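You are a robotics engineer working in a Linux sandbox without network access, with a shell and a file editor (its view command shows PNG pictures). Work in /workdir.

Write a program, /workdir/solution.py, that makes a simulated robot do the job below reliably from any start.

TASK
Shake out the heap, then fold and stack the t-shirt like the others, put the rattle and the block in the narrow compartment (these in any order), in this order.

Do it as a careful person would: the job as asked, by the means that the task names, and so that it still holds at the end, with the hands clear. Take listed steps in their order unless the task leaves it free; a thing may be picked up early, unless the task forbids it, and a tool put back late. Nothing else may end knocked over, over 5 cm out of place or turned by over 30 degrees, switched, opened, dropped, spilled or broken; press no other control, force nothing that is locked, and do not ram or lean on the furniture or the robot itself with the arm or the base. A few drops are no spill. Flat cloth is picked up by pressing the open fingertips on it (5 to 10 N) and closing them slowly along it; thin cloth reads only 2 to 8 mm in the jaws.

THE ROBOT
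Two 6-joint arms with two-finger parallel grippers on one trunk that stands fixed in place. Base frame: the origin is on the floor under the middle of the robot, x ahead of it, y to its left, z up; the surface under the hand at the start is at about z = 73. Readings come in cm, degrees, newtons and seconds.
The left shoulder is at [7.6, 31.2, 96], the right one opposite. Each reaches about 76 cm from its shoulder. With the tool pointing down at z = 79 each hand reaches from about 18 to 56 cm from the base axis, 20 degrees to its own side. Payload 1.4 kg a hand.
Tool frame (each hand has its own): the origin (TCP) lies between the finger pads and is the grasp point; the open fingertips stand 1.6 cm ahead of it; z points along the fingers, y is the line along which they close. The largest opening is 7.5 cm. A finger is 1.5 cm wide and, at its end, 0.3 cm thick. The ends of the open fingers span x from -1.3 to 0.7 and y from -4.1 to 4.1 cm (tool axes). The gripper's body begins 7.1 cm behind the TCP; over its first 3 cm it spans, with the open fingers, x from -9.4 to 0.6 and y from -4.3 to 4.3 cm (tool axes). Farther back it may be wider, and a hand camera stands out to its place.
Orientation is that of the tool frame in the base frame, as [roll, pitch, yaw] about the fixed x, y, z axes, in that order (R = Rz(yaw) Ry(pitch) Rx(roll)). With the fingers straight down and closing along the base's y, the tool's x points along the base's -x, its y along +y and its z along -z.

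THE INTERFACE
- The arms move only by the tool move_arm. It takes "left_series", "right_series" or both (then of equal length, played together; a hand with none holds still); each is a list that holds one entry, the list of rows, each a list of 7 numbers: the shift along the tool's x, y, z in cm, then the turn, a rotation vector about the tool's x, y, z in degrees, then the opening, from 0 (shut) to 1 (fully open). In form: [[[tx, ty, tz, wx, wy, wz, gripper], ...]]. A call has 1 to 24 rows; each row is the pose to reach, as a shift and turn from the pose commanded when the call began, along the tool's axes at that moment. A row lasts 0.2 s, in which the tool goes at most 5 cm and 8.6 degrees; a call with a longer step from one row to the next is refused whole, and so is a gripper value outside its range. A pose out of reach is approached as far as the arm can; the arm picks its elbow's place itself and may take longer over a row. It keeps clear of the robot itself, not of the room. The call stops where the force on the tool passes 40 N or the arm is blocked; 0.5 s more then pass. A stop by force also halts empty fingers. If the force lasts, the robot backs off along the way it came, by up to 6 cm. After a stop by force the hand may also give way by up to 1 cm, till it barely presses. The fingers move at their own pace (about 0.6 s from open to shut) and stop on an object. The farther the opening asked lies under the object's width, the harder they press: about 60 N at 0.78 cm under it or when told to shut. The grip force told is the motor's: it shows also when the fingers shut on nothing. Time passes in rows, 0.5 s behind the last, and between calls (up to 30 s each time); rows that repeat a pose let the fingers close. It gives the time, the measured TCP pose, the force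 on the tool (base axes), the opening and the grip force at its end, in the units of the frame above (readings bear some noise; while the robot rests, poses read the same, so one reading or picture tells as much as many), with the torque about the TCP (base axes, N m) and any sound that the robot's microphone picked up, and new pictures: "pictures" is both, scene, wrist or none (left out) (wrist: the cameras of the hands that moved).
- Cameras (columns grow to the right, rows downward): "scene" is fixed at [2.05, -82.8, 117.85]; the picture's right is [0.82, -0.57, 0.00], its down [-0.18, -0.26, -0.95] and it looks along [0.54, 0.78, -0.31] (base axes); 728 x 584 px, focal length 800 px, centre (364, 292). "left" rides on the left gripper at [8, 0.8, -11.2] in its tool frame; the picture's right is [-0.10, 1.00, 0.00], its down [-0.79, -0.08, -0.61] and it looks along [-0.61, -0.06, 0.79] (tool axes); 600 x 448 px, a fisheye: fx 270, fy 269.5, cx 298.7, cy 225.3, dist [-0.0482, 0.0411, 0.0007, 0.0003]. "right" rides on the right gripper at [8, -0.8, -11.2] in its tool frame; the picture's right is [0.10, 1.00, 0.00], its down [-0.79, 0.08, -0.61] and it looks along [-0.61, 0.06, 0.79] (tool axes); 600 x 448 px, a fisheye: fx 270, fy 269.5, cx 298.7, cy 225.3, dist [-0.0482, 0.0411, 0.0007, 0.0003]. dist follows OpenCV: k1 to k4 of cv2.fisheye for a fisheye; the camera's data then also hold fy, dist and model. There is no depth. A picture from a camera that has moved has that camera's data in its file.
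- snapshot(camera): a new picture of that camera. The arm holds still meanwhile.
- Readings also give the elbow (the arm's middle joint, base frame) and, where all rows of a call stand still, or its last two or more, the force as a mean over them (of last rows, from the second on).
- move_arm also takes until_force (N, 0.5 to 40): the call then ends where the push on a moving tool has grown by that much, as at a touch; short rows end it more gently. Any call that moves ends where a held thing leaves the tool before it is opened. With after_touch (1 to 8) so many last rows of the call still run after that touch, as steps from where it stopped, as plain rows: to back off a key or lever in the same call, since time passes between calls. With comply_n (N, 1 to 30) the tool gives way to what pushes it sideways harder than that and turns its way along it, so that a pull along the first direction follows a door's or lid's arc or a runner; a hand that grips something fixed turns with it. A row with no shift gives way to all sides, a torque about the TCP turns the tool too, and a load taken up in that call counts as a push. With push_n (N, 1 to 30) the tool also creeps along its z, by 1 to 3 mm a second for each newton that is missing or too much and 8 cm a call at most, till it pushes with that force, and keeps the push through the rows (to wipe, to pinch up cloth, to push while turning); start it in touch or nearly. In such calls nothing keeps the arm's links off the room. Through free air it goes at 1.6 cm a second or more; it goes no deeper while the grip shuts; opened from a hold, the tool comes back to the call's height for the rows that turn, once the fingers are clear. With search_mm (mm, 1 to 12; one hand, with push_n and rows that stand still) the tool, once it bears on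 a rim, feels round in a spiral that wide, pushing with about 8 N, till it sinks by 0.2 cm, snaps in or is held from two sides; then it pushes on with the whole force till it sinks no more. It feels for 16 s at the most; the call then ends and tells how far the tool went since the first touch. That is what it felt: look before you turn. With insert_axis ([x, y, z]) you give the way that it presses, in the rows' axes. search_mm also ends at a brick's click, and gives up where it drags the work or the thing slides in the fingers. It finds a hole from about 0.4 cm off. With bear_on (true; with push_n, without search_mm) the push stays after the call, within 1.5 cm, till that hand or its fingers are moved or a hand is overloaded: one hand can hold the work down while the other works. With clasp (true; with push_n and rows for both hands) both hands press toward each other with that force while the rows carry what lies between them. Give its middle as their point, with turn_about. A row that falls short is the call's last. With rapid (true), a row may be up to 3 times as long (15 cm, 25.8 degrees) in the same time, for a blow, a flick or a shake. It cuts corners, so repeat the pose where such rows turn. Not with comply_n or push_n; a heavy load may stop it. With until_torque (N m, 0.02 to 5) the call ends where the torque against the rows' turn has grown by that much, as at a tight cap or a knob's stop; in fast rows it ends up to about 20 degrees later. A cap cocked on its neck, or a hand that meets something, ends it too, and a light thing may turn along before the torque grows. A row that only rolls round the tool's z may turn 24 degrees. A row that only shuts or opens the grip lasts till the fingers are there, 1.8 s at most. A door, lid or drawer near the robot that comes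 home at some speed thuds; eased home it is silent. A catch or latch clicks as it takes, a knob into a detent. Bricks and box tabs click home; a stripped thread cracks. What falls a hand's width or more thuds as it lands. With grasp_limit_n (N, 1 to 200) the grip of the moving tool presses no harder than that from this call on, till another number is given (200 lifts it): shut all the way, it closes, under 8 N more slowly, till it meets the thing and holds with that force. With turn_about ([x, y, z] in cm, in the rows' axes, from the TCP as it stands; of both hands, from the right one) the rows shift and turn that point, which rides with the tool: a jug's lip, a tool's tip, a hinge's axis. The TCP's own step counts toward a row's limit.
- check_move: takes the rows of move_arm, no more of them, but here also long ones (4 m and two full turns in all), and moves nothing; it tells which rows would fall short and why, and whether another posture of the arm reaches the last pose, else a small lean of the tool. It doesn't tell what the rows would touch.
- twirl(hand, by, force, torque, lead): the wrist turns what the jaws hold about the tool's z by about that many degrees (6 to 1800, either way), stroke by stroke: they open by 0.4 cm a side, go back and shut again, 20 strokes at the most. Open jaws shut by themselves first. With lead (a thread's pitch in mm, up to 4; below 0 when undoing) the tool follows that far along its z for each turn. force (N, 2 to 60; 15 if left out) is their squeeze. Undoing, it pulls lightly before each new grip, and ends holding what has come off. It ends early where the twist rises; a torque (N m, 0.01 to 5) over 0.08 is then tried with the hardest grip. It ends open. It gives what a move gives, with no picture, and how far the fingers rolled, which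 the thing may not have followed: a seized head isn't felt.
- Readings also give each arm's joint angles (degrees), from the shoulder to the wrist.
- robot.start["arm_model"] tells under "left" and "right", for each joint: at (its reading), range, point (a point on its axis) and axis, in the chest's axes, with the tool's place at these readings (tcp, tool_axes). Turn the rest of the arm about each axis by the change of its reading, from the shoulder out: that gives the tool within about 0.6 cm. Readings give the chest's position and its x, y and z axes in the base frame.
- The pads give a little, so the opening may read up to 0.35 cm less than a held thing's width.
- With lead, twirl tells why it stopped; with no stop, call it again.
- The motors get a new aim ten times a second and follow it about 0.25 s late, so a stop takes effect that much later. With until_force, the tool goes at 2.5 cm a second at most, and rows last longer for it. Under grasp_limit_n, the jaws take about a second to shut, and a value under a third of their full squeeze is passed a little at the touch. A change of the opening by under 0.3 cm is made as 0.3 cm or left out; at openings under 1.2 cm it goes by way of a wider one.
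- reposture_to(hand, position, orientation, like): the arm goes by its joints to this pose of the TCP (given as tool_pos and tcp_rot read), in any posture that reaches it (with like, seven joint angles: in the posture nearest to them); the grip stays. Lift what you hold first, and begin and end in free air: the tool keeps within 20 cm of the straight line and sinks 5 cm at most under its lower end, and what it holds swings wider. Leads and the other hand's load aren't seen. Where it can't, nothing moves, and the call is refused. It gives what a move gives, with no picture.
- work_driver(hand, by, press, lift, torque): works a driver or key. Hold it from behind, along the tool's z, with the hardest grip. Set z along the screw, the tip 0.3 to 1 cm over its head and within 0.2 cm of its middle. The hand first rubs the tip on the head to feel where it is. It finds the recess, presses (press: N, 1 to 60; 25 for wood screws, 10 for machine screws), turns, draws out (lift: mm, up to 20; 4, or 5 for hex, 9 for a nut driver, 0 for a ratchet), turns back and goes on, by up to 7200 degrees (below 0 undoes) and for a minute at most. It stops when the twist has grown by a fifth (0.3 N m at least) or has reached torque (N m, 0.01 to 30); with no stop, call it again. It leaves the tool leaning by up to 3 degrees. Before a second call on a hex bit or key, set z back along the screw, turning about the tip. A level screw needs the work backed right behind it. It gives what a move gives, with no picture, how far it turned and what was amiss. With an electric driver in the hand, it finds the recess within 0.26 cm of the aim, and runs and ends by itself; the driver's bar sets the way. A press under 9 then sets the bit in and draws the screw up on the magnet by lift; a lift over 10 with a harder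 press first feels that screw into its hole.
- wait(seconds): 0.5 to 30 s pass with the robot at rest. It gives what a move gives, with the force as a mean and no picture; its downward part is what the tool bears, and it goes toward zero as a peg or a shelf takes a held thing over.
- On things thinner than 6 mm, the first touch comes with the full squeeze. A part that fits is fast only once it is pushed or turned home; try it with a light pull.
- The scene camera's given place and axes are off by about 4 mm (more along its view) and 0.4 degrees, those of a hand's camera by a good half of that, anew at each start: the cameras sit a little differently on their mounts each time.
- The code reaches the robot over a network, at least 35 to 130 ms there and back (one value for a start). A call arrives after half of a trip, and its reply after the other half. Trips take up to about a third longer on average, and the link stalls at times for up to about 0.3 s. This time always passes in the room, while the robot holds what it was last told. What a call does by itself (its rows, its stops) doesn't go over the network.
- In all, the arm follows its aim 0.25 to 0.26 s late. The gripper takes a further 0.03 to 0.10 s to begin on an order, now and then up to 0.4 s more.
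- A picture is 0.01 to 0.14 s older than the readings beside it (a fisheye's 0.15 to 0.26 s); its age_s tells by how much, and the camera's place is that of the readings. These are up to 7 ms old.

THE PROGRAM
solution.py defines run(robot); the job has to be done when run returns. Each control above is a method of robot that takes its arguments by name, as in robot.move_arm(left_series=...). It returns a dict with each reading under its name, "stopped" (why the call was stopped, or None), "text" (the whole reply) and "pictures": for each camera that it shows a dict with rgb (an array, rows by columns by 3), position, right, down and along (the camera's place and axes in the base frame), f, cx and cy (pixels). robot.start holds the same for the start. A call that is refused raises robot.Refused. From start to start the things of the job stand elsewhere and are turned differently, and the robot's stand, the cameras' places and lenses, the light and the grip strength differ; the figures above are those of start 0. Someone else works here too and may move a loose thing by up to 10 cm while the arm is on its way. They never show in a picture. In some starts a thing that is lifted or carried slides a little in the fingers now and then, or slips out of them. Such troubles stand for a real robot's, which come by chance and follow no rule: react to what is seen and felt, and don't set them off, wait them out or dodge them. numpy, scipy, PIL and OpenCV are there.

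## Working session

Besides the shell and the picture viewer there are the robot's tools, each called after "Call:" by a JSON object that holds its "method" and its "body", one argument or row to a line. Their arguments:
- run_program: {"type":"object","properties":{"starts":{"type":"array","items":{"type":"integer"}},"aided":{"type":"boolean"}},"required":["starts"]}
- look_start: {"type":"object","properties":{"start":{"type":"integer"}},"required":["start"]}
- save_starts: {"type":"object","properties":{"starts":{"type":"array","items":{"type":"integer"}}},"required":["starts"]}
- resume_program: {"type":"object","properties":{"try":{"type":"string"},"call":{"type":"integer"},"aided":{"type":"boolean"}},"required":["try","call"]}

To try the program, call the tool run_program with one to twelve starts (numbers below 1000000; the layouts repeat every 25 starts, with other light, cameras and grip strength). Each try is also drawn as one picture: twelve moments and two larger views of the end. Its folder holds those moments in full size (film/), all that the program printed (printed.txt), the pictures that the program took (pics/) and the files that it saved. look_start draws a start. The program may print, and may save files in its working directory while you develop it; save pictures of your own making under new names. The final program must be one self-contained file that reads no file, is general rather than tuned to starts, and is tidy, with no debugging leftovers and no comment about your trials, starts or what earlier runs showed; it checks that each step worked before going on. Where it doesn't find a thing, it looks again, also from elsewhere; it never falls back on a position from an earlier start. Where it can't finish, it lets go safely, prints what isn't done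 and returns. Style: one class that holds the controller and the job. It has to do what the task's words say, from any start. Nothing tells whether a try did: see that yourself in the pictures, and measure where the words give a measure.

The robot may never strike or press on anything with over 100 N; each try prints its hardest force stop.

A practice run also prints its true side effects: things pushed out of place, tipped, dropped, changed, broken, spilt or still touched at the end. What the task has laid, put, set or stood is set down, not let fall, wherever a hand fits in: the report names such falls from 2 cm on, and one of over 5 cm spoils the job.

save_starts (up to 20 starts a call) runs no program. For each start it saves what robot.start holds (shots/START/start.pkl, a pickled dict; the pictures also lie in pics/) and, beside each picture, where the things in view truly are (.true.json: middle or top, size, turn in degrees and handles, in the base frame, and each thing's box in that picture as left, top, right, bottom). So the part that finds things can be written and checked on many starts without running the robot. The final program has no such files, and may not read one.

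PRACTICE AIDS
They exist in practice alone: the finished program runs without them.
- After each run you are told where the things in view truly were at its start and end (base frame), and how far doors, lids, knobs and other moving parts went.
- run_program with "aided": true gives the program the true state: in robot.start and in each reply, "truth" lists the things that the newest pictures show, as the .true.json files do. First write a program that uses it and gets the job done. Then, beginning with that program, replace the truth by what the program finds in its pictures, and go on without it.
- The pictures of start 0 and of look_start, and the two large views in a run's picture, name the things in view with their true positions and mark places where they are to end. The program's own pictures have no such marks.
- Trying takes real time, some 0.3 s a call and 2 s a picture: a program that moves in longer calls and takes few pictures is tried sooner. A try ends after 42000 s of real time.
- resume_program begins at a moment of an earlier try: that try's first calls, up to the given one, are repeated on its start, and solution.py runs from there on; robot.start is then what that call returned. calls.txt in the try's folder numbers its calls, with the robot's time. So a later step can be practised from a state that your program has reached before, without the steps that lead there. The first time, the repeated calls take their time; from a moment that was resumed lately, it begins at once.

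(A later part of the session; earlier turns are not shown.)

```bash
cd /workdir/dev; sed -n 420,700p s/p3.py
```

```text
        cost, tips, rot = min(options, key=lambda option: option[0])
        if cost > NO_ROOM:
            raise RuntimeError("the tray is out of reach")
        self.opening["right"] = 0.42
        self.reach({"right": (tips[0] + 9 * UP, rot)})
        self.trace([{"right": (tips[0] + 3 * UP, rot)}], 3)
        self.settle({"right": tips[0] + 3 * UP})
        self.shift(["right"], -3 * UP, step=1.5)
        self.jaws(["right"], 0.0)
        if 0.3 < self.width("right") < 1.5:
            self.tray = None
            try:
                self.trace([{"right": (tip, turn("z", swivel * t) @ rot)} for tip, t in zip(tips[1:], np.arange(1, 6) / 5)], 2)
                self.settle({"right": at(tips[-1], self.measured("right")[2])})
            finally:
                self.tray = goal[0] + at(self.measured("right") - tips[-1], 0), goal[1]
        self.jaws(["right"], 0.33)
        self.shift(["right"], 9 * UP)

    def bring_tray(self, goal, tolerance):
        """Slide the tray till it is seen to stand at the goal. Returns the last view of it."""
        for slides in range(5):
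            if slides:
                self.slide_tray(goal)
            view = self.find_tray()
            if length(self.tray[0] - goal[0]) < tolerance * (1 + slides / 5) and self.tray[1] @ goal[1] > 0.98:
                return view
        raise RuntimeError("the tray did not get to its place")

    # ---- The toys ----

    def toy_grips(self, name, hand):
        """Fingertip points, rotations and costs of the ways in which a hand can take a toy."""
        middle, along = self.toys[name]
        sides, rolls = ((0, 180), (-20, 0, 20)) if name == "rattle" else ((0, 90, 180, 270), (0,))
        side, off, lean, roll = combinations(sides, range(-40, 41, 10), range(-20, 65, 7), rolls)
        yaw = azimuth(along) + side + off
        rots = about(toward(yaw) * roll[:, None]) @ tool(yaw, lean)
        spans = rots[:, :, 1] * TOY_OPENING[name] * JAWS / 2
        tips = at(middle + 1.2 * rots[:, :, 2], np.maximum(middle[2] - 1.25, TABLE_Z + 0.15 + np.abs(spans[:, 2:])))
        cost = (0.5 * np.abs(lean - 10) + off ** 2 / 20 + np.abs(roll)
                + self.crowding(hand, [tips, hover(tips, rots), tips + 8 * UP], rots))
        fingers = middle + np.array([spans, -spans])
        cost += 60 * np.maximum(1.5 - np.abs(outside(fingers, *self.tray, TRAY_SIZE)).min(0), 0)
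        for other in self.toys.keys() - {name}:
            cost += 60 * np.maximum(2 - outside(fingers, *self.toys[other], TOY_SIZE[other]).min(0), 0)
        return tips, rots, cost

    def easiest(self, names):
        return min(names, key=lambda name: min(self.toy_grips(name, hand)[2].min() for hand in HANDS))

    def plan_carry(self, name, hand, places):
        """The best way for a hand to take a toy to one of the places (point, azimuths or None, cost)."""
        tips, rots, cost = self.toy_grips(name, hand)
        best, plans = np.argsort(cost)[:60], []
        for place, angles, extra in places:
            grip, angle, roll = combinations(best, range(0, 360, 20) if angles is None else angles,
                                             (-20, -10, 0, 10, 20) if name == "rattle" else (0,))
            held_along = azimuth(rots[grip][:, :, 1]) - 90
            turns = about(toward(angle) * roll[:, None]) @ turn("z", angle - held_along)
            down, there = place + turns @ (tips[grip] - self.toys[name][0])[..., None] @ [1], turns @ rots[grip]
            total = (cost[grip] + extra + np.abs(roll) + 100 * np.abs(there[:, 2, 1]) ** 2
                     + self.crowding(hand, [down, down + 10 * UP], there))
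            i = total.argmin()
            plans.append((total[i], hand, (tips[grip[i]], rots[grip[i]]), (down[i], there[i]), (place, toward(angle[i]))))
        return min(plans, key=lambda plan: plan[0])

    def search_toys(self, names):
        """Look over the table, stretch by stretch and from other places, till these toys are found."""
        for right in (-13, 13, -40, 40):
            if not set(names) <= self.toys.keys():
                self.toys.update(self.see_toys(self.view_of(ring(spot(self.table, right, 0), 22)), None))
        for sweep in (0, 1):
            if not set(names) <= self.toys.keys():
                self.note_toys(self.survey(sweep))

    def find_toy(self, name):
        """Look for a toy where it was last known to be, and then everywhere."""
        last = self.toys.pop(name, None)
        if last is not None:
            self.toys.update(self.see_toys(self.view_of(ring(last[0], 17)), None))
        self.search_toys([name])
        if name not in self.toys:
            raise RuntimeError(f"the {name} was not found")

    def carry_toy(self, name, places):
        """Pick a toy up and set it down at one of the places."""
        for _ in range(5):
            cost, hand, (tip, rot), _, _ = min((self.plan_carry(name, hand, places) for hand in HANDS), key=lambda plan: plan[0])
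            if cost > NO_ROOM:
                raise RuntimeError(f"the {name} is out of reach")
            self.opening[hand] = 1.0
            self.reach({hand: (hover(tip, rot), rot)})
            seen = self.see_toys(self.look([hand])[0], None).get(name)
            if seen is None or length(seen[0] - self.toys[name][0]) > 3:
                self.find_toy(name)
                continue
            self.toys[name] = seen
            cost, _, (tip, rot), (down, there), result = self.plan_carry(name, hand, places)
            if cost < NO_ROOM and self.take_toy(name, hand, tip, rot):
                break
            self.find_toy(name)
        else:
            raise RuntimeError(f"the {name} could not be picked up")
        self.travel({hand: (at(down, max(81, self.ground(down, 12) + 5)), there)}, 81.5)
        self.toys[name] = result
        self.set_down(hand, down, there)

    def set_down(self, hand, tip, rot):
        """Lower a held toy in small steps till it bears the hand, and let it go."""
        self.trace([{hand: (tip + 4.5 * UP, rot)}], 3)
        self.settle({hand: tip + 4.5 * UP})
        for drop in (2.7, 0.6, 0.6, 0.5, 0.4):
            self.shift([hand], -drop * UP, step=1.0)
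            if self.measured(hand)[2] - self.pose(hand)[0][2] > 0.75:
                break
        self.jaws([hand], min(1.0, (self.width(hand) + 1.6) / JAWS))
        self.shift([hand], 2 * UP - 2 * rot[:, 2], 12 * UP - 2 * rot[:, 2], step=3)

    def take_toy(self, name, hand, tip, rot):
        """Grip a toy and lift it. Returns whether it is held."""
        self.opening[hand] = TOY_OPENING[name]
        near = (tip + hover(tip, rot)) / 2
        self.trace([{hand: (hover(tip, rot), rot)}, {hand: (near, rot)}])
        self.settle({hand: near})
        self.shift([hand], tip - near, step=1.0)
        if self.measured(hand)[2] < tip[2] + 2:
            self.jaws([hand], 0.0)
        held = self.opening[hand] == 0 and 0.7 < self.width(hand) < 4.4
        if not held:
            self.jaws([hand], TOY_OPENING[name])
        self.shift([hand], 8 * UP, step=2)
        return held and self.width(hand) > 0.7

    def free_places(self, name, taken, wanted):
        """Places for a toy on the bare table, away from its edges and the taken rectangles, and near a point."""
        right, ahead = combinations(range(-52, 53, 2), range(-19, 18, 2))
        points = spot(self.table, right, ahead, MIDDLE_Z[name])
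        taken = taken + [(*toy, TOY_SIZE[other]) for other, toy in self.toys.items() if other != name]
        gap = np.min([outside(points, *area) for area in taken + [(*self.tray, TRAY_SIZE), BEAM_OUTLINE]], 0)
        brink = np.minimum(TABLE_SIZE[1] / 2 - np.abs(right), TABLE_SIZE[0] / 2 + ahead)
        places = []
        for hand in HANDS:
            cost = (15 * np.maximum(TOY_SIZE[name][0] / 2 + 5 - gap, 0) + 0.3 * length(points - wanted)
                    + 3 * np.maximum(np.abs(length(points - ROOT[hand]) - 38) - 12, 0) + 0.4 * np.maximum(16 - brink, 0) ** 2)
            places += [(points[i], None, cost[i]) for i in np.argsort(cost)[:12:4]]
        return places

    def make_room(self, shirt):
        """Set aside the toys that lie where the shirt or the tray will be, and the tray if it is in the way."""
        aside, near = self.plan_aside(shirt), self.plan_tray((spot(shirt, 0, 9.5), shirt[1]))[1]
        taken = [(spot(shirt, 0, 10), shirt[1], (20, 32)), (spot(shirt, 0, 28), shirt[1], (22, 48)),
                 (self.heap, self.table[1], (22, 24))]
        taken += [(*tray, TRAY_SIZE) for tray in self.tray_path(aside, near)]
        self.search_toys(TOYS)
        names = [name for name, toy in self.toys.items()
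                 if min(outside(corners(*toy, TOY_SIZE[name]), *area).min() for area in taken) < 3]
        while names:
            name = self.easiest(names)
            self.carry_toy(name, self.free_places(name, taken, self.toys[name][0]))
            names.remove(name)
        if length(aside[0] - self.tray[0]) > 3:
            self.bring_tray(aside, 2)

    def packed(self, name):
        compartment = spot(self.tray, 0, COMPARTMENT_IN_TRAY), self.tray[1], (7.7, 23.4)
        ends = TOY_SIZE[name][:2] - 3.5
        return name in self.toys and outside(corners(*self.toys[name], ends), *compartment).max() < -0.5

    def pack_toy(self, name):
        """Put a toy into the compartment, by way of the table between the arms if no hand reaches both."""
        for _ in range(2):
            angles = azimuth(self.tray[1]) + np.array([90, -90] if name == "rattle" else [-30, -15, 0, 15, 30, 165, 180, 195])
            places = [(spot(self.tray, TOY_IN_COMPARTMENT[name], COMPARTMENT_IN_TRAY, MIDDLE_Z[name] + 0.6), angles, 0)]
            if min(self.plan_carry(name, hand, places)[0] for hand in HANDS) < 130:
                break
            self.carry_toy(name, self.free_places(name, [], ROOT["right"] + 38 * toward(40)))
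        self.carry_toy(name, places)
        self.toys.update(self.see_toys(self.find_tray(), None))

    def pack_toys(self):
        self.search_toys(TOYS)
        for _ in TOYS:
            loose = [name for name in self.toys if not self.packed(name)]
            if loose:
                self.pack_toy(self.easiest(loose))
        for name in TOYS:
            if not self.packed(name):
                raise RuntimeError(f"the {name} is not in the compartment")

    # ---- The job ----

    def let_go(self):
        """Set down whatever the hands hold, open them and raise them."""
        holding = {hand: self.pose(hand) for hand in HANDS if self.opening[hand] == 0 and self.width(hand) > 0.04}
        if holding:
            with suppress(*self.troubles):
                self.trace([{hand: (at(tip, min(tip[2], self.ground(tip, 2) + 1.5)), rot)
                             for hand, (tip, rot) in holding.items()}], 2.5)
        for hand in holding:
            with suppress(*self.troubles):
                self.jaws([hand], min(1.0, (self.width(hand) + 2.5) / JAWS))
        for hand in HANDS:
            with suppress(*self.troubles):
                self.shift([hand], max(0, 82 - self.pose(hand)[0][2]) * UP, step=2.5)
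            with suppress(*self.troubles):
                self.ease(hand)
        with suppress(*self.troubles):
            self.shift(HANDS, 7 * UP)

    def attempt(self, step, *arguments, tries=4):
        """Do a step; where it fails, let go and begin it anew."""
        for left in reversed(range(tries)):
            try:
                return step(*arguments)
            except self.troubles as trouble:
                print(f"{step.__name__}: {trouble}")
                self.let_go()
                if not left:
                    raise

    def stack_shirt(self):
        shirt = self.plan_shirt()
        self.attempt(self.make_room, shirt)
        bundle = self.attempt(self.fold, self.attempt(self.spread, shirt), tries=3)
        pile = self.see_pile(self.attempt(self.bring_tray, self.plan_tray(bundle)[1], 2))
        self.attempt(self.stack, bundle, pile, tries=3)
        self.check_stack(pile)

    def fill_compartment(self):
        self.attempt(self.find_tray, tries=2)
        self.attempt(self.pack_toys, tries=6)

    def return_tray(self):
        self.attempt(self.bring_tray, self.clear_of_beam(self.home, 3), 0.9, tries=2)

    def work(self):
        """Do the job part by part, and tell what is left undone."""
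        try:
            self.attempt(self.take_stock, tries=2)
        except self.troubles as trouble:
            print(f"Not done: the whole job ({trouble}).")
            return
        for part, what in ((self.stack_shirt, "folding and stacking the shirt neatly"),
                           (self.fill_compartment, "putting the toys in the compartment"),
                           (self.return_tray, "putting the tray back")):
            try:
                part()
            except self.troubles as trouble:
                print(f"Not done: {what} ({trouble}).")
                self.let_go()


def run(robot):
    GiftPacker(robot).work()
```

```bash
cd /workdir/dev; cat s/p1.py
```

```text
"""Shake out, fold and stack a baby t-shirt, then put a rattle and a block in the tray.

Lengths are in cm and angles in degrees, in the base frame. A hand's pose is the
point between its fingertips together with the rotation matrix of its tool frame.
"""
from contextlib import suppress
from types import SimpleNamespace

import cv2
import numpy as np
from scipy.optimize import least_squares
from scipy.spatial.transform import Rotation

HANDS = ("left", "right")
SIDE = {"left": 1, "right": -1}
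OTHER = {"left": "right", "right": "left"}
UP = np.array([0, 0, 1.0])
FAR = 999 * UP
DOWN = np.diag([-1.0, 1.0, -1.0])

# The robot. Points on a hand are given in tool axes, from its fingertips.
ROOT = {hand: np.array([6.0, 30.0 * SIDE[hand], 96.0]) for hand in HANDS}
JOINT_LOW = np.array([-145.0, -85, 5, -85, -84, -115])
JOINT_HIGH = np.array([145.0, 115, 170, 85, 84, 115])
TCP = np.array([0.3, 0, -1.6])
WRIST = np.array([-4.1, 0, -18.23])
FINGER_BALLS = np.array([[-2, 2.8, -5], [-2, -2.8, -5]])
HAND_BALLS = np.array([*FINGER_BALLS, [-8.1, 2.5, -8.9], [-8.1, -2.5, -8.9], [-4.1, 3.2, -10.6], [-4.1, -3.2, -10.6],
                       [-4.1, 0, -14.1], [-4.1, 0, -18.6], [8.8, 0, -13.4]])
BALL_RADII = np.array([1.8, 1.8, 1.3, 1.3, 2.2, 2.2, 3.2, 3.5, 1.5, 3.7, 4.5, 5, 5, 5, 5])
BEAM = (np.array([4.0, 0, 83]), np.eye(3), np.array([12.0, 44, 3]))
BEAM_OUTLINE = (BEAM[0], np.array([1.0, 0, 0]), 2 * BEAM[2])
JAWS = 7.5
NO_ROOM = 450

# The things. Flat sizes are (depth away from the robot, width).
TABLE_Z, RIM_Z, PILE_Z = 73.0, 75.6, 77.4
TABLE_SIZE = np.array([52.0, 120.0])
TRAY_SIZE = np.array([34.5, 25.0])
PILE_SIZE = np.array([19.9, 18.0])
PILE_IN_TRAY, COMPARTMENT_IN_TRAY = -4.9, 12.9
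MIDDLE_Z = {"rattle": 74.6, "block": 74.9, "heap": 75.0, "pile": PILE_Z}
TOYS = ("rattle", "block")
TOY_SIZE = {"rattle": np.array([11.4, 3.8, 3.3]), "block": np.array([3.8, 3.8, 3.8])}
TOY_OPENING = {"rattle": 0.55, "block": 0.9}
TOY_IN_COMPARTMENT = {"rattle": 3.9, "block": -6.4}
HALF_SHIRT = np.array([(4.8, 0), (14.6, 0), (14.6, 8), (14.6, 16), (20, 22.8), (23, 29), (13, 35), (4.8, 38.5)])
SHIRT = np.vstack([HALF_SHIRT, HALF_SHIRT[::-1] * [-1, 1]])

# The plan view on which pictures are measured.
CELLS_PER_CM = 4
GRID = np.stack(np.meshgrid(np.arange(-40, 120, 1 / CELLS_PER_CM), np.arange(-120, 100, 1 / CELLS_PER_CM),
                            [0], indexing="ij"), -1)[:, :, 0].astype(np.float32)


def unit(v):
    return v / (np.linalg.norm(v, axis=-1, keepdims=True) + 1e-12)


def length(v):
    """Horizontal length."""
    return np.hypot(v[..., 0], v[..., 1])


def azimuth(v):
    return np.degrees(np.arctan2(v[..., 1], v[..., 0]))


def toward(angle):
    """Horizontal unit vector with this azimuth."""
    angle = np.radians(angle)
    return np.stack([np.cos(angle), np.sin(angle), 0 * angle], -1)


def left_of(v):
    return np.cross(UP, v)


def at(point, z):
    """The same point at another height."""
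    return point * np.array([1, 1, 0]) + z * UP


def wrap(angle, period=360):
    return (angle + period / 2) % period - period / 2


def turn(axes, *angles):
    """Rotation matrices for turns about fixed axes, one after the other."""
    angles = np.stack(np.broadcast_arrays(*angles), -1)
    turns = Rotation.from_euler(axes, angles.reshape(-1, len(axes)), degrees=True)
    return turns.as_matrix().reshape(*angles.shape[:-1], 3, 3)


def about(vector):
    return Rotation.from_rotvec(vector, degrees=True).as_matrix()


def rotation_vector(matrix):
    return Rotation.from_matrix(matrix).as_rotvec(degrees=True)


def tool(yaw, lean, spin=0):
    """Fingers down, spun about themselves, then leaning toward the azimuth yaw."""
    return turn("zyz", spin, -np.asarray(lean), yaw) @ DOWN


def combinations(*choices):
    return [axis.ravel() for axis in np.meshgrid(*choices, indexing="ij")]


def spot(frame, right, ahead, z=TABLE_Z):
    """A point given in a flat frame, which is a pair of origin and direction ahead."""
    origin, along = frame
    return at(origin + np.asarray(ahead)[..., None] * along - np.asarray(right)[..., None] * left_of(along), z)


def within(frame, points):
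    """How far points lie to the right and ahead in a flat frame."""
    origin, along = frame
    return (origin - points) @ left_of(along), (points - origin) @ along


def ring(middle, radius):
    return middle + radius * toward(np.arange(0, 360, 45))


def corners(middle, along, size):
    """Corners of a flat rectangle, in order round it."""
    return np.array([middle + (along * i * size[0] + left_of(along) * j * size[1]) / 2
                     for i, j in ((1, 1), (1, -1), (-1, -1), (-1, 1))])


def outside(points, middle, along, size):
    """How far points lie outside a flat rectangle; negative inside it."""
    x = np.abs(((points - middle) * along).sum(-1)) - size[0] / 2
    y = np.abs(((points - middle) * left_of(along)).sum(-1)) - size[1] / 2
    return np.hypot(np.maximum(x, 0), np.maximum(y, 0)) + np.minimum(np.maximum(x, y), 0)


def farthest(points, direction, band=0.5):
    """The middle of a shape's outermost end in a direction."""
    direction = unit(direction)
    reach = points @ direction
    middle = points[reach > reach.max() - band].mean(0)
    return middle + direction * (reach.max() - middle @ direction)


def strain(margins):
    """A cost that grows fast as any of the margins, in cm, runs out."""
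    return np.exp(-np.array(margins) / 2).sum(0)


def hover(tips, rots):
    """Where a hand waits before a grip, with the thing in its camera's view."""
    return tips - 6 * rots[..., 2] + 4 * UP


def forward(q):
    """Pose of an ideal arm's hand, from the arm's root."""
    q2, q3, q4 = np.radians(np.cumsum(q[1:4]) - [0, 90, 180])
    out = 2 + 26.4 * np.sin(q2) + 24.5 * np.cos(q3) + 6 * np.sin(q3) - 7.4 * np.sin(q4)
    up = 26.4 * np.cos(q2) - 24.5 * np.sin(q3) + 6 * np.cos(q3) - 7.4 * np.cos(q4)
    rot = turn("yz", np.degrees(q4), q[0]) @ turn("zx", q[5], q[4]) @ DOWN
    return toward(q[0]) * out + UP * up - rot @ WRIST, rot


def inverse(tips, rots):
    """Joint angles of an ideal arm for a stack of poses, and whether the arm is long enough."""
    wrist = tips + rots @ WRIST
    yaw = np.arctan2(wrist[:, 1], wrist[:, 0])
    c, s, m = np.cos(yaw)[:, None], np.sin(yaw)[:, None], rots @ DOWN
    out, side, up = c * m[:, 0] + s * m[:, 1], c * m[:, 1] - s * m[:, 0], m[:, 2]
    pitch = np.arctan2(out[:, 2], up[:, 2])
    roll, spin = np.arcsin(np.clip(-side[:, 2], -1, 1)), np.arctan2(side[:, 0], side[:, 1])
    r, z = length(wrist) - 2 + 7.4 * np.sin(pitch), wrist[:, 2] + 7.4 * np.cos(pitch)
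    upper, lower = 26.4, np.hypot(24.5, 6)
    stretch = (r * r + z * z - upper ** 2 - lower ** 2) / (2 * upper * lower)
    bend = np.arccos(np.clip(stretch, -1, 1))
    q2 = np.arctan2(r, z) - np.arctan2(lower * np.sin(bend), upper + lower * np.cos(bend))
    q3 = bend + np.arctan2(6, 24.5)
    q = np.degrees(np.stack([yaw, q2, q3, wrap(pitch - q2 - q3 + np.pi, 2 * np.pi), roll, spin], 1))
    return q, (np.abs(stretch) < 0.975) & (length(wrist) > 11)


def sag(q):
    """How far the joints give under the arm's weight, which their readings don't show."""
    q = np.radians(q.T)
    return np.array([0 * q[0], 0.7 * np.sin(q[1]), 0 * q[2], np.sin(q[1] + q[2] + q[3]),
                     -0.6 * np.sin(q[4]), 0 * q[5]]).T


def arm_balls(tips, rots, q):
    """Middles of the balls that cover a hand and its forearm, from the arm's root."""
    out, q2 = toward(q[:, 0]), np.radians(q[:, 1:2])
    pitch = np.radians(q[:, 1:4].sum(1, keepdims=True) - 180)
    wrist = tips + rots @ WRIST
    joint = wrist + 7.4 * (np.sin(pitch) * out + np.cos(pitch) * UP)
    motor = wrist + 5.3 * (np.cos(pitch) * out - np.sin(pitch) * UP)
    elbow = (2 + 26.4 * np.sin(q2)) * out + 26.4 * np.cos(q2) * UP
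    hand = np.atleast_2d(tips)[:, None] + HAND_BALLS @ rots.transpose(0, 2, 1)
    arm = np.stack([motor, joint, (2 * joint + elbow) / 3, (joint + 2 * elbow) / 3, elbow, 0.6 * elbow], 1)
    return np.concatenate([hand, arm], 1)


def arms_gap(balls, others):
    """The least gap between two arms' balls."""
    squares = ((balls ** 2).sum(-1)[..., None] + (others ** 2).sum(-1)[..., None, :]
               - 2 * balls @ np.swapaxes(others, -1, -2))
    return (np.sqrt(np.abs(squares)) - BALL_RADII[:, None] - BALL_RADII).min((-2, -1))


def lens(picture, angle):
    """Distance from a picture's centre, in focal lengths, at which a ray at this angle (rad) lands."""
    if "dist" not in picture:
        return np.tan(np.minimum(angle, 1.4))
    return angle * np.polyval([*picture["dist"][::-1], 1], angle * angle)


def to_pixels(picture, rays):
    off = length(rays) + 1e-9
    scale = picture["f"] * lens(picture, np.arctan2(off, rays[..., 2])) / off
    return (rays[..., :2] * scale[..., None] + [picture["cx"], picture["cy"]]).astype(np.float32)


def to_rays(picture, pixels):
    off = (pixels - np.array([picture["cx"], picture["cy"]])) / picture["f"]
    angles = np.linspace(0, 1.4, 200)
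    angle = np.interp(length(off), lens(picture, angles), angles)[..., None]
    return np.concatenate([unit(off) * np.sin(angle), np.cos(angle)], -1)


def commonest(values, low, high):
    counts, edges = np.histogram(values, 60, (low, high))
    return edges[np.convolve(counts, np.hanning(9), "same").argmax():][:2].mean()


def morph(mask, operation, radius):
    disc = cv2.getStructuringElement(cv2.MORPH_ELLIPSE, (2 * radius + 1,) * 2)
    return cv2.morphologyEx(mask.astype(np.uint8), operation, disc) > 0


def outlines(mask):
    """The outlines of a mask's patches, the largest first."""
    found = cv2.findContours(mask.astype(np.uint8), cv2.RETR_EXTERNAL, cv2.CHAIN_APPROX_NONE)[0]
    return [outline[:, 0] for outline in sorted(found, key=cv2.contourArea, reverse=True)]


def filled(shape, patches):
    return cv2.drawContours(np.zeros(shape, np.uint8), patches, -1, 1, -1) > 0


def grown(seeds, mask):
    """The patches of a mask that hold a seed."""
    labels = cv2.connectedComponents(mask.astype(np.uint8))[1]
    return mask & np.isin(labels, labels[seeds & mask])


def centroid(outline):
    """Middle and area of a flat outline."""
    moments = cv2.moments(outline[:, :2].astype(np.float32))
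    area = moments["m00"] + 1e-9
    return np.array([moments["m10"] / area, moments["m01"] / area, outline[0, 2]]), area


def fit_rectangle(evidence, size, around, angles):
    """Middle and direction of the rectangle, near a point, across whose edges evidence falls off most."""
    steps = np.arange(-0.85 * max(size), 0.85 * max(size), 1 / CELLS_PER_CM)
    near = np.hypot(steps, steps[:, None]) < 0.3 * max(size)
    fits = []
    for angle in angles:
        along, across = toward(angle), toward(angle + 90)
        first = (around + steps[0] * (along + across) - GRID[0, 0]) * CELLS_PER_CM
        turned = cv2.warpAffine(evidence.astype(np.float32), np.c_[across, along, first][1::-1],
                                (len(steps),) * 2, flags=cv2.INTER_LINEAR | cv2.WARP_INVERSE_MAP)
        inner, exact, outer = (cv2.boxFilter(turned, -1, [int(side * CELLS_PER_CM) | 1 for side in size[::-1] + more],
                                             normalize=False, borderType=cv2.BORDER_CONSTANT) for more in (-6, 0, 6))
        score = cv2.GaussianBlur(2.05 * exact - inner - outer, (0, 0), 2) * near
        i, j = np.unravel_index(score.argmax(), score.shape)
        fits.append((score[i, j], at(around, 0) + steps[i] * along + steps[j] * across, along))
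    return max(fits, key=lambda fit: fit[0])[1:]


class GiftPacker:
    """The controller and the job. A step that finds it has failed raises RuntimeError."""

    def __init__(self, robot):
        self.robot = robot
        self.troubles = RuntimeError, robot.Refused
        self.reading = robot.start
        self.aim = {hand: self.read_pose(hand) for hand in HANDS}
        self.opening = {hand: min(1.0, self.width(hand) / JAWS) for hand in HANDS}
        self.joint_error = {hand: np.zeros(6) for hand in HANDS}
        self.root = dict(ROOT)
        self.mount = {hand: self.camera_mount(hand) for hand in HANDS}
        self.table = None
        self.tray = None
        self.home = None
        self.heap = None
        self.toys = {}
        self.stacked = False
        self.flap = 9.8
        self.deviations = turn("zxy", *combinations(range(-90, 91, 15), range(-45, 46, 15), range(-98, 43, 7)))

    # ---- The arms ----

    def read_pose(self, hand):
        rot = turn("xyz", *self.reading[hand + "_tcp_rot"])
        return self.reading[hand + "_tool_pos"] - rot @ TCP, rot

    def width(self, hand):
        return self.reading[hand + "_grip_width"]

    def joints(self, hand, measured=False):
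        tip, rot = self.read_pose(hand) if measured else self.aim[hand]
        return inverse(tip - ROOT[hand], rot[None])[0][0]

    def pose(self, hand, q=None):
        """Where a hand truly is at these joint readings (by default, the commanded ones)."""
        q = self.joints(hand) if q is None else q
        tip, rot = forward(q + self.joint_error[hand] + sag(q))
        return tip + self.root[hand], rot

    def measured(self, hand):
        return self.pose(hand, self.joints(hand, measured=True))[0]

    def room(self, hand, tips, rots):
        """For a stack of true poses: joint readings, the arm's balls, and their clearance."""
        true_q, reached = inverse(tips - self.root[hand], rots)
        q = true_q - self.joint_error[hand] - sag(true_q)
        balls = self.root[hand] + arm_balls(tips - self.root[hand], rots, true_q)
        gap = balls[..., 2] - TABLE_Z - 0.5
        boxes = [(*BEAM, 3.8)]
        if self.table is not None:
            gap = np.minimum(gap, self.from_wall(balls) - 1.0)
        if self.tray is not None:
            axes = turn("z", azimuth(self.tray[1]))
            boxes += [(spot(self.tray, 0, 0), axes, [*TRAY_SIZE / 2, 3.5], 0.7),
                      (spot(self.tray, 0, PILE_IN_TRAY), axes, [*PILE_SIZE / 2, 4.5 + 3.5 * self.stacked], 0.7)]
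        boxes += [(middle, turn("z", azimuth(along)), TOY_SIZE[name] / 2, 0.7) for name, (middle, along) in self.toys.items()]
        for middle, axes, half, margin in boxes:
            beyond = np.maximum(np.abs((balls - middle) @ axes) - half, 0)
            gap = np.minimum(gap, np.linalg.norm(beyond, axis=2) - margin)
        reached &= np.all((q >= JOINT_LOW) & (q <= JOINT_HIGH), 1)
        return q, balls, np.where(reached, (gap - BALL_RADII)[:, len(FINGER_BALLS):].min(1), -99.0)

    def from_wall(self, points):
        return (self.table[0] - points) @ self.table[1] + TABLE_SIZE[0] / 2

    def balls(self, hand):
        tip, rot = self.pose(hand)
        return self.room(hand, tip, rot[None])[1][0]

    def postures(self, hand, poses, others):
        """Joint readings and balls along poses, whose rotations may bend to stay in reach and clear."""
        last, total, trail = self.joints(hand)[None], np.zeros(1), []
        for (tip, rot), other in zip(poses, others):
            heading = turn("z", azimuth(tip - ROOT[hand]))
            rots = heading @ self.deviations @ (heading.T @ rot)
            q, balls, gap = self.room(hand, tip, rots)
            if gap.max() < -1.5:
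                raise RuntimeError(f"the {hand} arm has no room at {np.round(tip)}")
            off = 3 - np.einsum("nij,ij->n", rots, rot)
            cost = off + 100 * np.minimum(gap, 0) ** 2 + np.minimum(arms_gap(balls, other) - 4, 0) ** 2 * 5
            if len(trail) == len(poses) - 1:
                cost += 20 * off + 20 * (off > 1e-6)
            best = np.argsort(cost)[:200]
            moves = total + 4 * (np.radians(q[best, None] - last) ** 2).sum(2)
            trail.append((q[best], balls[best], moves.argmin(1)))
            last, total = q[best], moves.min(1) + cost[best]
        choice, chosen = total.argmin(), []
        for q, balls, before in reversed(trail):
            chosen.insert(0, (q[choice], balls[choice]))
            choice = before[choice]
        return [np.array(column) for column in zip(*chosen)]

    def send(self, rows, **options):
        """Command each hand's list of poses, as they are read. Returns whether all were reached."""
        count = len(next(iter(rows.values())))
        for first in range(0, count, 24):
            series = {}
            for hand, poses in rows.items():
                tip0, rot0 = self.aim[hand]
                series[hand + "_series"] = [[
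                    np.r_[rot0.T @ (tip + rot @ TCP - tip0) - TCP, rotation_vector(rot0.T @ rot),
                          self.opening[hand]].tolist() for tip, rot in poses[first:first + 24]]]
            self.reading = self.robot.move_arm(**series, **options)
            cut = self.reading["stopped"] or any("out of reach" in key for key in self.reading)
            for hand, poses in rows.items():
                self.aim[hand] = self.read_pose(hand) if cut else poses[first:first + 24][-1]
            if self.reading["stopped"]:
                raise RuntimeError(f"a move was stopped: {self.reading['stopped']}")
            if cut:
                return False
        return True

    def drive(self, courses, step, swivel=8.0):
        """Go through joint readings, by at most step cm and swivel degrees a row."""
        courses = {hand: np.vstack([self.joints(hand), q]) for hand, q in courses.items()}
        marks = np.arange(len(next(iter(courses.values()))))

        def poses(hand, times):
            between = np.array([np.interp(times, marks, joint) for joint in courses[hand].T]).T
            return [(ROOT[hand] + tip, rot) for tip, rot in map(forward, between)]

        times, need = np.linspace(0, marks[-1], 6 * marks[-1] + 1), 1e-6
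        for hand in courses:
            tips, rots = map(np.array, zip(*poses(hand, times)))
            swivels = rotation_vector(rots[1:] @ rots[:-1].transpose(0, 2, 1))
            need = np.maximum(need, np.linalg.norm([np.diff(tips, axis=0) / step, swivels / swivel], axis=2).max(0))
        rows = np.r_[0, np.cumsum(need)]
        times = np.interp(np.linspace(0, rows[-1], int(np.ceil(rows[-1])) + 1)[1:], rows, times)
        if not self.send({hand: poses(hand, times) for hand in courses}):
            if swivel < 3:
                raise RuntimeError("an arm could not follow its way")
            nearest = sum(np.abs(q - self.joints(hand)).sum(1) for hand, q in courses.items()).argmin()
            self.drive({hand: q[min(nearest + 1, marks[-1]):] for hand, q in courses.items()}, step * 0.6, swivel * 0.6)

    def trace(self, stations, step=4.5):
        """Move in straight lines through stations, each a dict of the hands' true poses."""
        last = {hand: self.pose(hand) for hand in stations[0]}
        dense = {hand: [] for hand in last}
        for station in stations:
            changes = {hand: (tip - last[hand][0], rotation_vector(rot @ last[hand][1].T))
                       for hand, (tip, rot) in station.items()}
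            count = 1 + int(max(np.linalg.norm([shift / 7, swivel / 25], axis=1).max()
                                for shift, swivel in changes.values()))
            for hand, (shift, swivel) in changes.items():
                dense[hand] += [(self.within_reach(hand, last[hand][0] + shift * t), about(swivel * t) @ last[hand][1])
                                for t in np.arange(1, count + 1) / count]
            last = station
        order = sorted(dense, key=lambda hand: -max(length(tip - ROOT[hand]) for tip, _ in dense[hand]))
        others = [self.balls(OTHER[order[0]]) + FAR * (len(order) - 1)] * len(dense[order[0]])
        courses = {}
        for hand in order + order[:len(order) - 1]:
            courses[hand], others = self.postures(hand, dense[hand], others)
        self.drive(courses, step)

    def within_reach(self, hand, tip, margin=2):
        """The nearest point that the hand gets to, with a margin to the wall."""
        if self.table is not None:
            tip = tip - self.table[1] * max(0, margin - self.from_wall(tip))
        out = at(tip - self.root[hand], 0)
        return tip - unit(out) * max(0, length(out) - np.interp(tip[2], [74, 90, 105, 115], [72.5, 76, 76, 73.5]))

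    def ground(self, point, radius=0):
        """Height of the table, or of the pile if that lies within a radius of the point."""
        if self.tray is None or outside(point, *self.pile(), PILE_SIZE) > radius:
            return TABLE_Z
        return PILE_Z + 3 * self.stacked

    def pile(self):
        return spot(self.tray, 0, PILE_IN_TRAY), self.tray[1]

    def route(self, ends, lead, height):
        """Close stations between joint readings, over what lies between. With a lead, that side's hand goes first."""
        count = 3 * (1 + int((1 + abs(lead)) * max(np.abs(b - a).max() for a, b in ends.values()) / 18))
        stations = [{} for _ in range(count)]
        for hand, (a, b) in ends.items():
            start, end = self.pose(hand, a)[0], self.pose(hand, b)[0]
            clear = min(height, min(start[2], end[2]) + length(end - start))
            times = (1 + abs(lead)) * np.arange(1, count + 1) / count + min(0, lead * SIDE[hand])
            for station, t in zip(stations, np.clip(times, 0, 1)):
                tip, rot = self.pose(hand, a + (b - a) * t)
                if 0 < t < 1:
                    tip = self.within_reach(hand, at(tip, max(tip[2], clear, self.ground(tip, 12) + 5)), 8)
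                station[hand] = tip, rot
        return stations

    def apart(self, station):
        """The gap between the arms at a station; a hand that it doesn't name stays where it is."""
        poses = {hand: station.get(hand) or self.pose(hand) for hand in HANDS}
        return arms_gap(*(self.room(hand, tip, rot[None])[1][0] for hand, (tip, rot) in poses.items()))

    def travel(self, goals, height=91):
        """Go to poses in free air, joint by joint, with the timing that keeps the arms apart."""
        ends = {hand: (self.joints(hand), self.postures(hand, [goal], [self.balls(hand) + FAR])[0][0])
                for hand, goal in goals.items()}
        routes = []
        for lead in (0, 0.5, -0.5, 1, -1) if len(goals) == 2 else (0,):
            stations = self.route(ends, lead, height)
            routes.append((min(map(self.apart, stations)), stations[2::3]))
            if routes[-1][0] > min(8, self.apart({}), self.apart(stations[-1])) - 0.5:
                break
        self.trace(max(routes, key=lambda route: route[0])[1])

    def ease(self, hand):
        """Back an arm away from whatever it has come too close to."""
        for _ in range(4):
            q = self.joints(hand) + np.stack(combinations(*[(0, -5, 5)] * 4, [0], [0]), 1)
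            tips, rots = map(np.array, zip(*(self.pose(hand, joints) for joints in q)))
            _, balls, gap = self.room(hand, tips, rots)
            score = (np.minimum(arms_gap(balls, self.balls(OTHER[hand])), 7) + np.minimum(gap, 0.5)
                     + np.minimum(tips[:, 2] - tips[0, 2], 0) - 0.05 * np.linalg.norm(tips - tips[0], axis=1))
            if score.argmax() == 0:
                break
            self.drive({hand: q[[score.argmax()]]}, 2.5)

    def reach(self, goals):
        """Travel to goals, with a hand that has none out of the way."""
        idle = [hand for hand in HANDS
                if hand not in goals and np.linalg.norm(self.pose(hand)[0] - self.rest(hand)[0]) > 5]
        if goals or idle:
            self.travel({**goals, **{hand: self.rest(hand) for hand in idle}})

    @staticmethod
    def rest(hand):
        return ROOT[hand] + 22 * toward(25 * SIDE[hand]) + 7 * UP, tool(25 * SIDE[hand], 20)

    def shift(self, hands, *offsets, step=4.0):
        """Move hands through offsets from where they are, as far as possible without turning them."""
        poses = {hand: self.pose(hand) for hand in hands}
        self.trace([{hand: (tip + offset, rot) for hand, (tip, rot) in poses.items()} for offset in offsets], step)

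    def jaws(self, hands, opening):
        self.opening.update({hand: opening for hand in hands})
        self.send({hand: [self.aim[hand]] for hand in hands})

    def settle(self, tips):
        """Make up for the soft joints, so that the fingertips rest where they should."""
        self.trace([{hand: (self.pose(hand)[0] + np.clip(tip - self.measured(hand), -1.2, 1.2), self.pose(hand)[1])
                     for hand, tip in tips.items()}])

    def crowding(self, hand, points, rots):
        """For each rotation, a cost that rises with a twisted wrist and with lack of room at the points."""
        rooms = [self.room(hand, point, rots) for point in points]
        return 0.1 * np.abs(rooms[0][0][:, 5]) - 100 * np.minimum(np.min([gap for _, _, gap in rooms], 0), 0)

    def choose(self, options):
        """Given each hand's (points, rotations, costs), the best rotations with the arms apart, and their cost."""
        costs, rots, balls = [], [], []
        for hand, (points, candidates, cost) in options.items():
            cost = cost + self.crowding(hand, points, candidates)
            best = np.argsort(cost)[np.unique(np.geomspace(1, max(1, np.sum(cost < 400)), 200).astype(int)) - 1]
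            costs.append(cost[best])
            rots.append(candidates[best])
            balls.append([self.room(hand, point[best] if point.ndim > 1 else point, candidates[best])[1] for point in points])
        total = costs[0]
        if len(options) == 2:
            gap = np.min([arms_gap(mine[:, None], other) for mine, other in zip(*balls)], 0)
            total = costs[0][:, None] + costs[1] + 20 * np.maximum(4.5 - gap, 0) ** 2
        chosen = np.unravel_index(total.argmin(), total.shape)
        return {hand: candidates[i] for hand, candidates, i in zip(options, rots, chosen)}, total.min()

    def bent(self, hand, points, rot, hinge):
        """Options for a hand that holds cloth: near a rotation, turning about the hinge rather than twisting it."""
        heading = turn("z", azimuth(points[0] - ROOT[hand]))
        turns = heading @ self.deviations @ heading.T
        twist = np.degrees(np.arccos(np.clip(turns @ hinge @ hinge, -1, 1)))
        return points, turns @ rot, twist ** 2 / 50 + 0.3 * np.linalg.norm(rotation_vector(turns), axis=1)

    @staticmethod
    def level(point, closing, slack, lean, outward=0 * UP):
        """Options for jaws that close level, about along the azimuth closing, with their middle outward of a point."""
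        side, off, leans = combinations((90, -90), range(-slack, slack + 1, 5), range(-30, 43, 4))
        rots = tool(closing + side + off, leans)
        tips = point + rots[:, :, 1] * (rots[:, :, 1] @ outward)[:, None]
        return [tips, tips + 7.3 * UP], rots, 0.5 * np.abs(leans - lean) + 60 * (off / max(slack, 1)) ** 2
```

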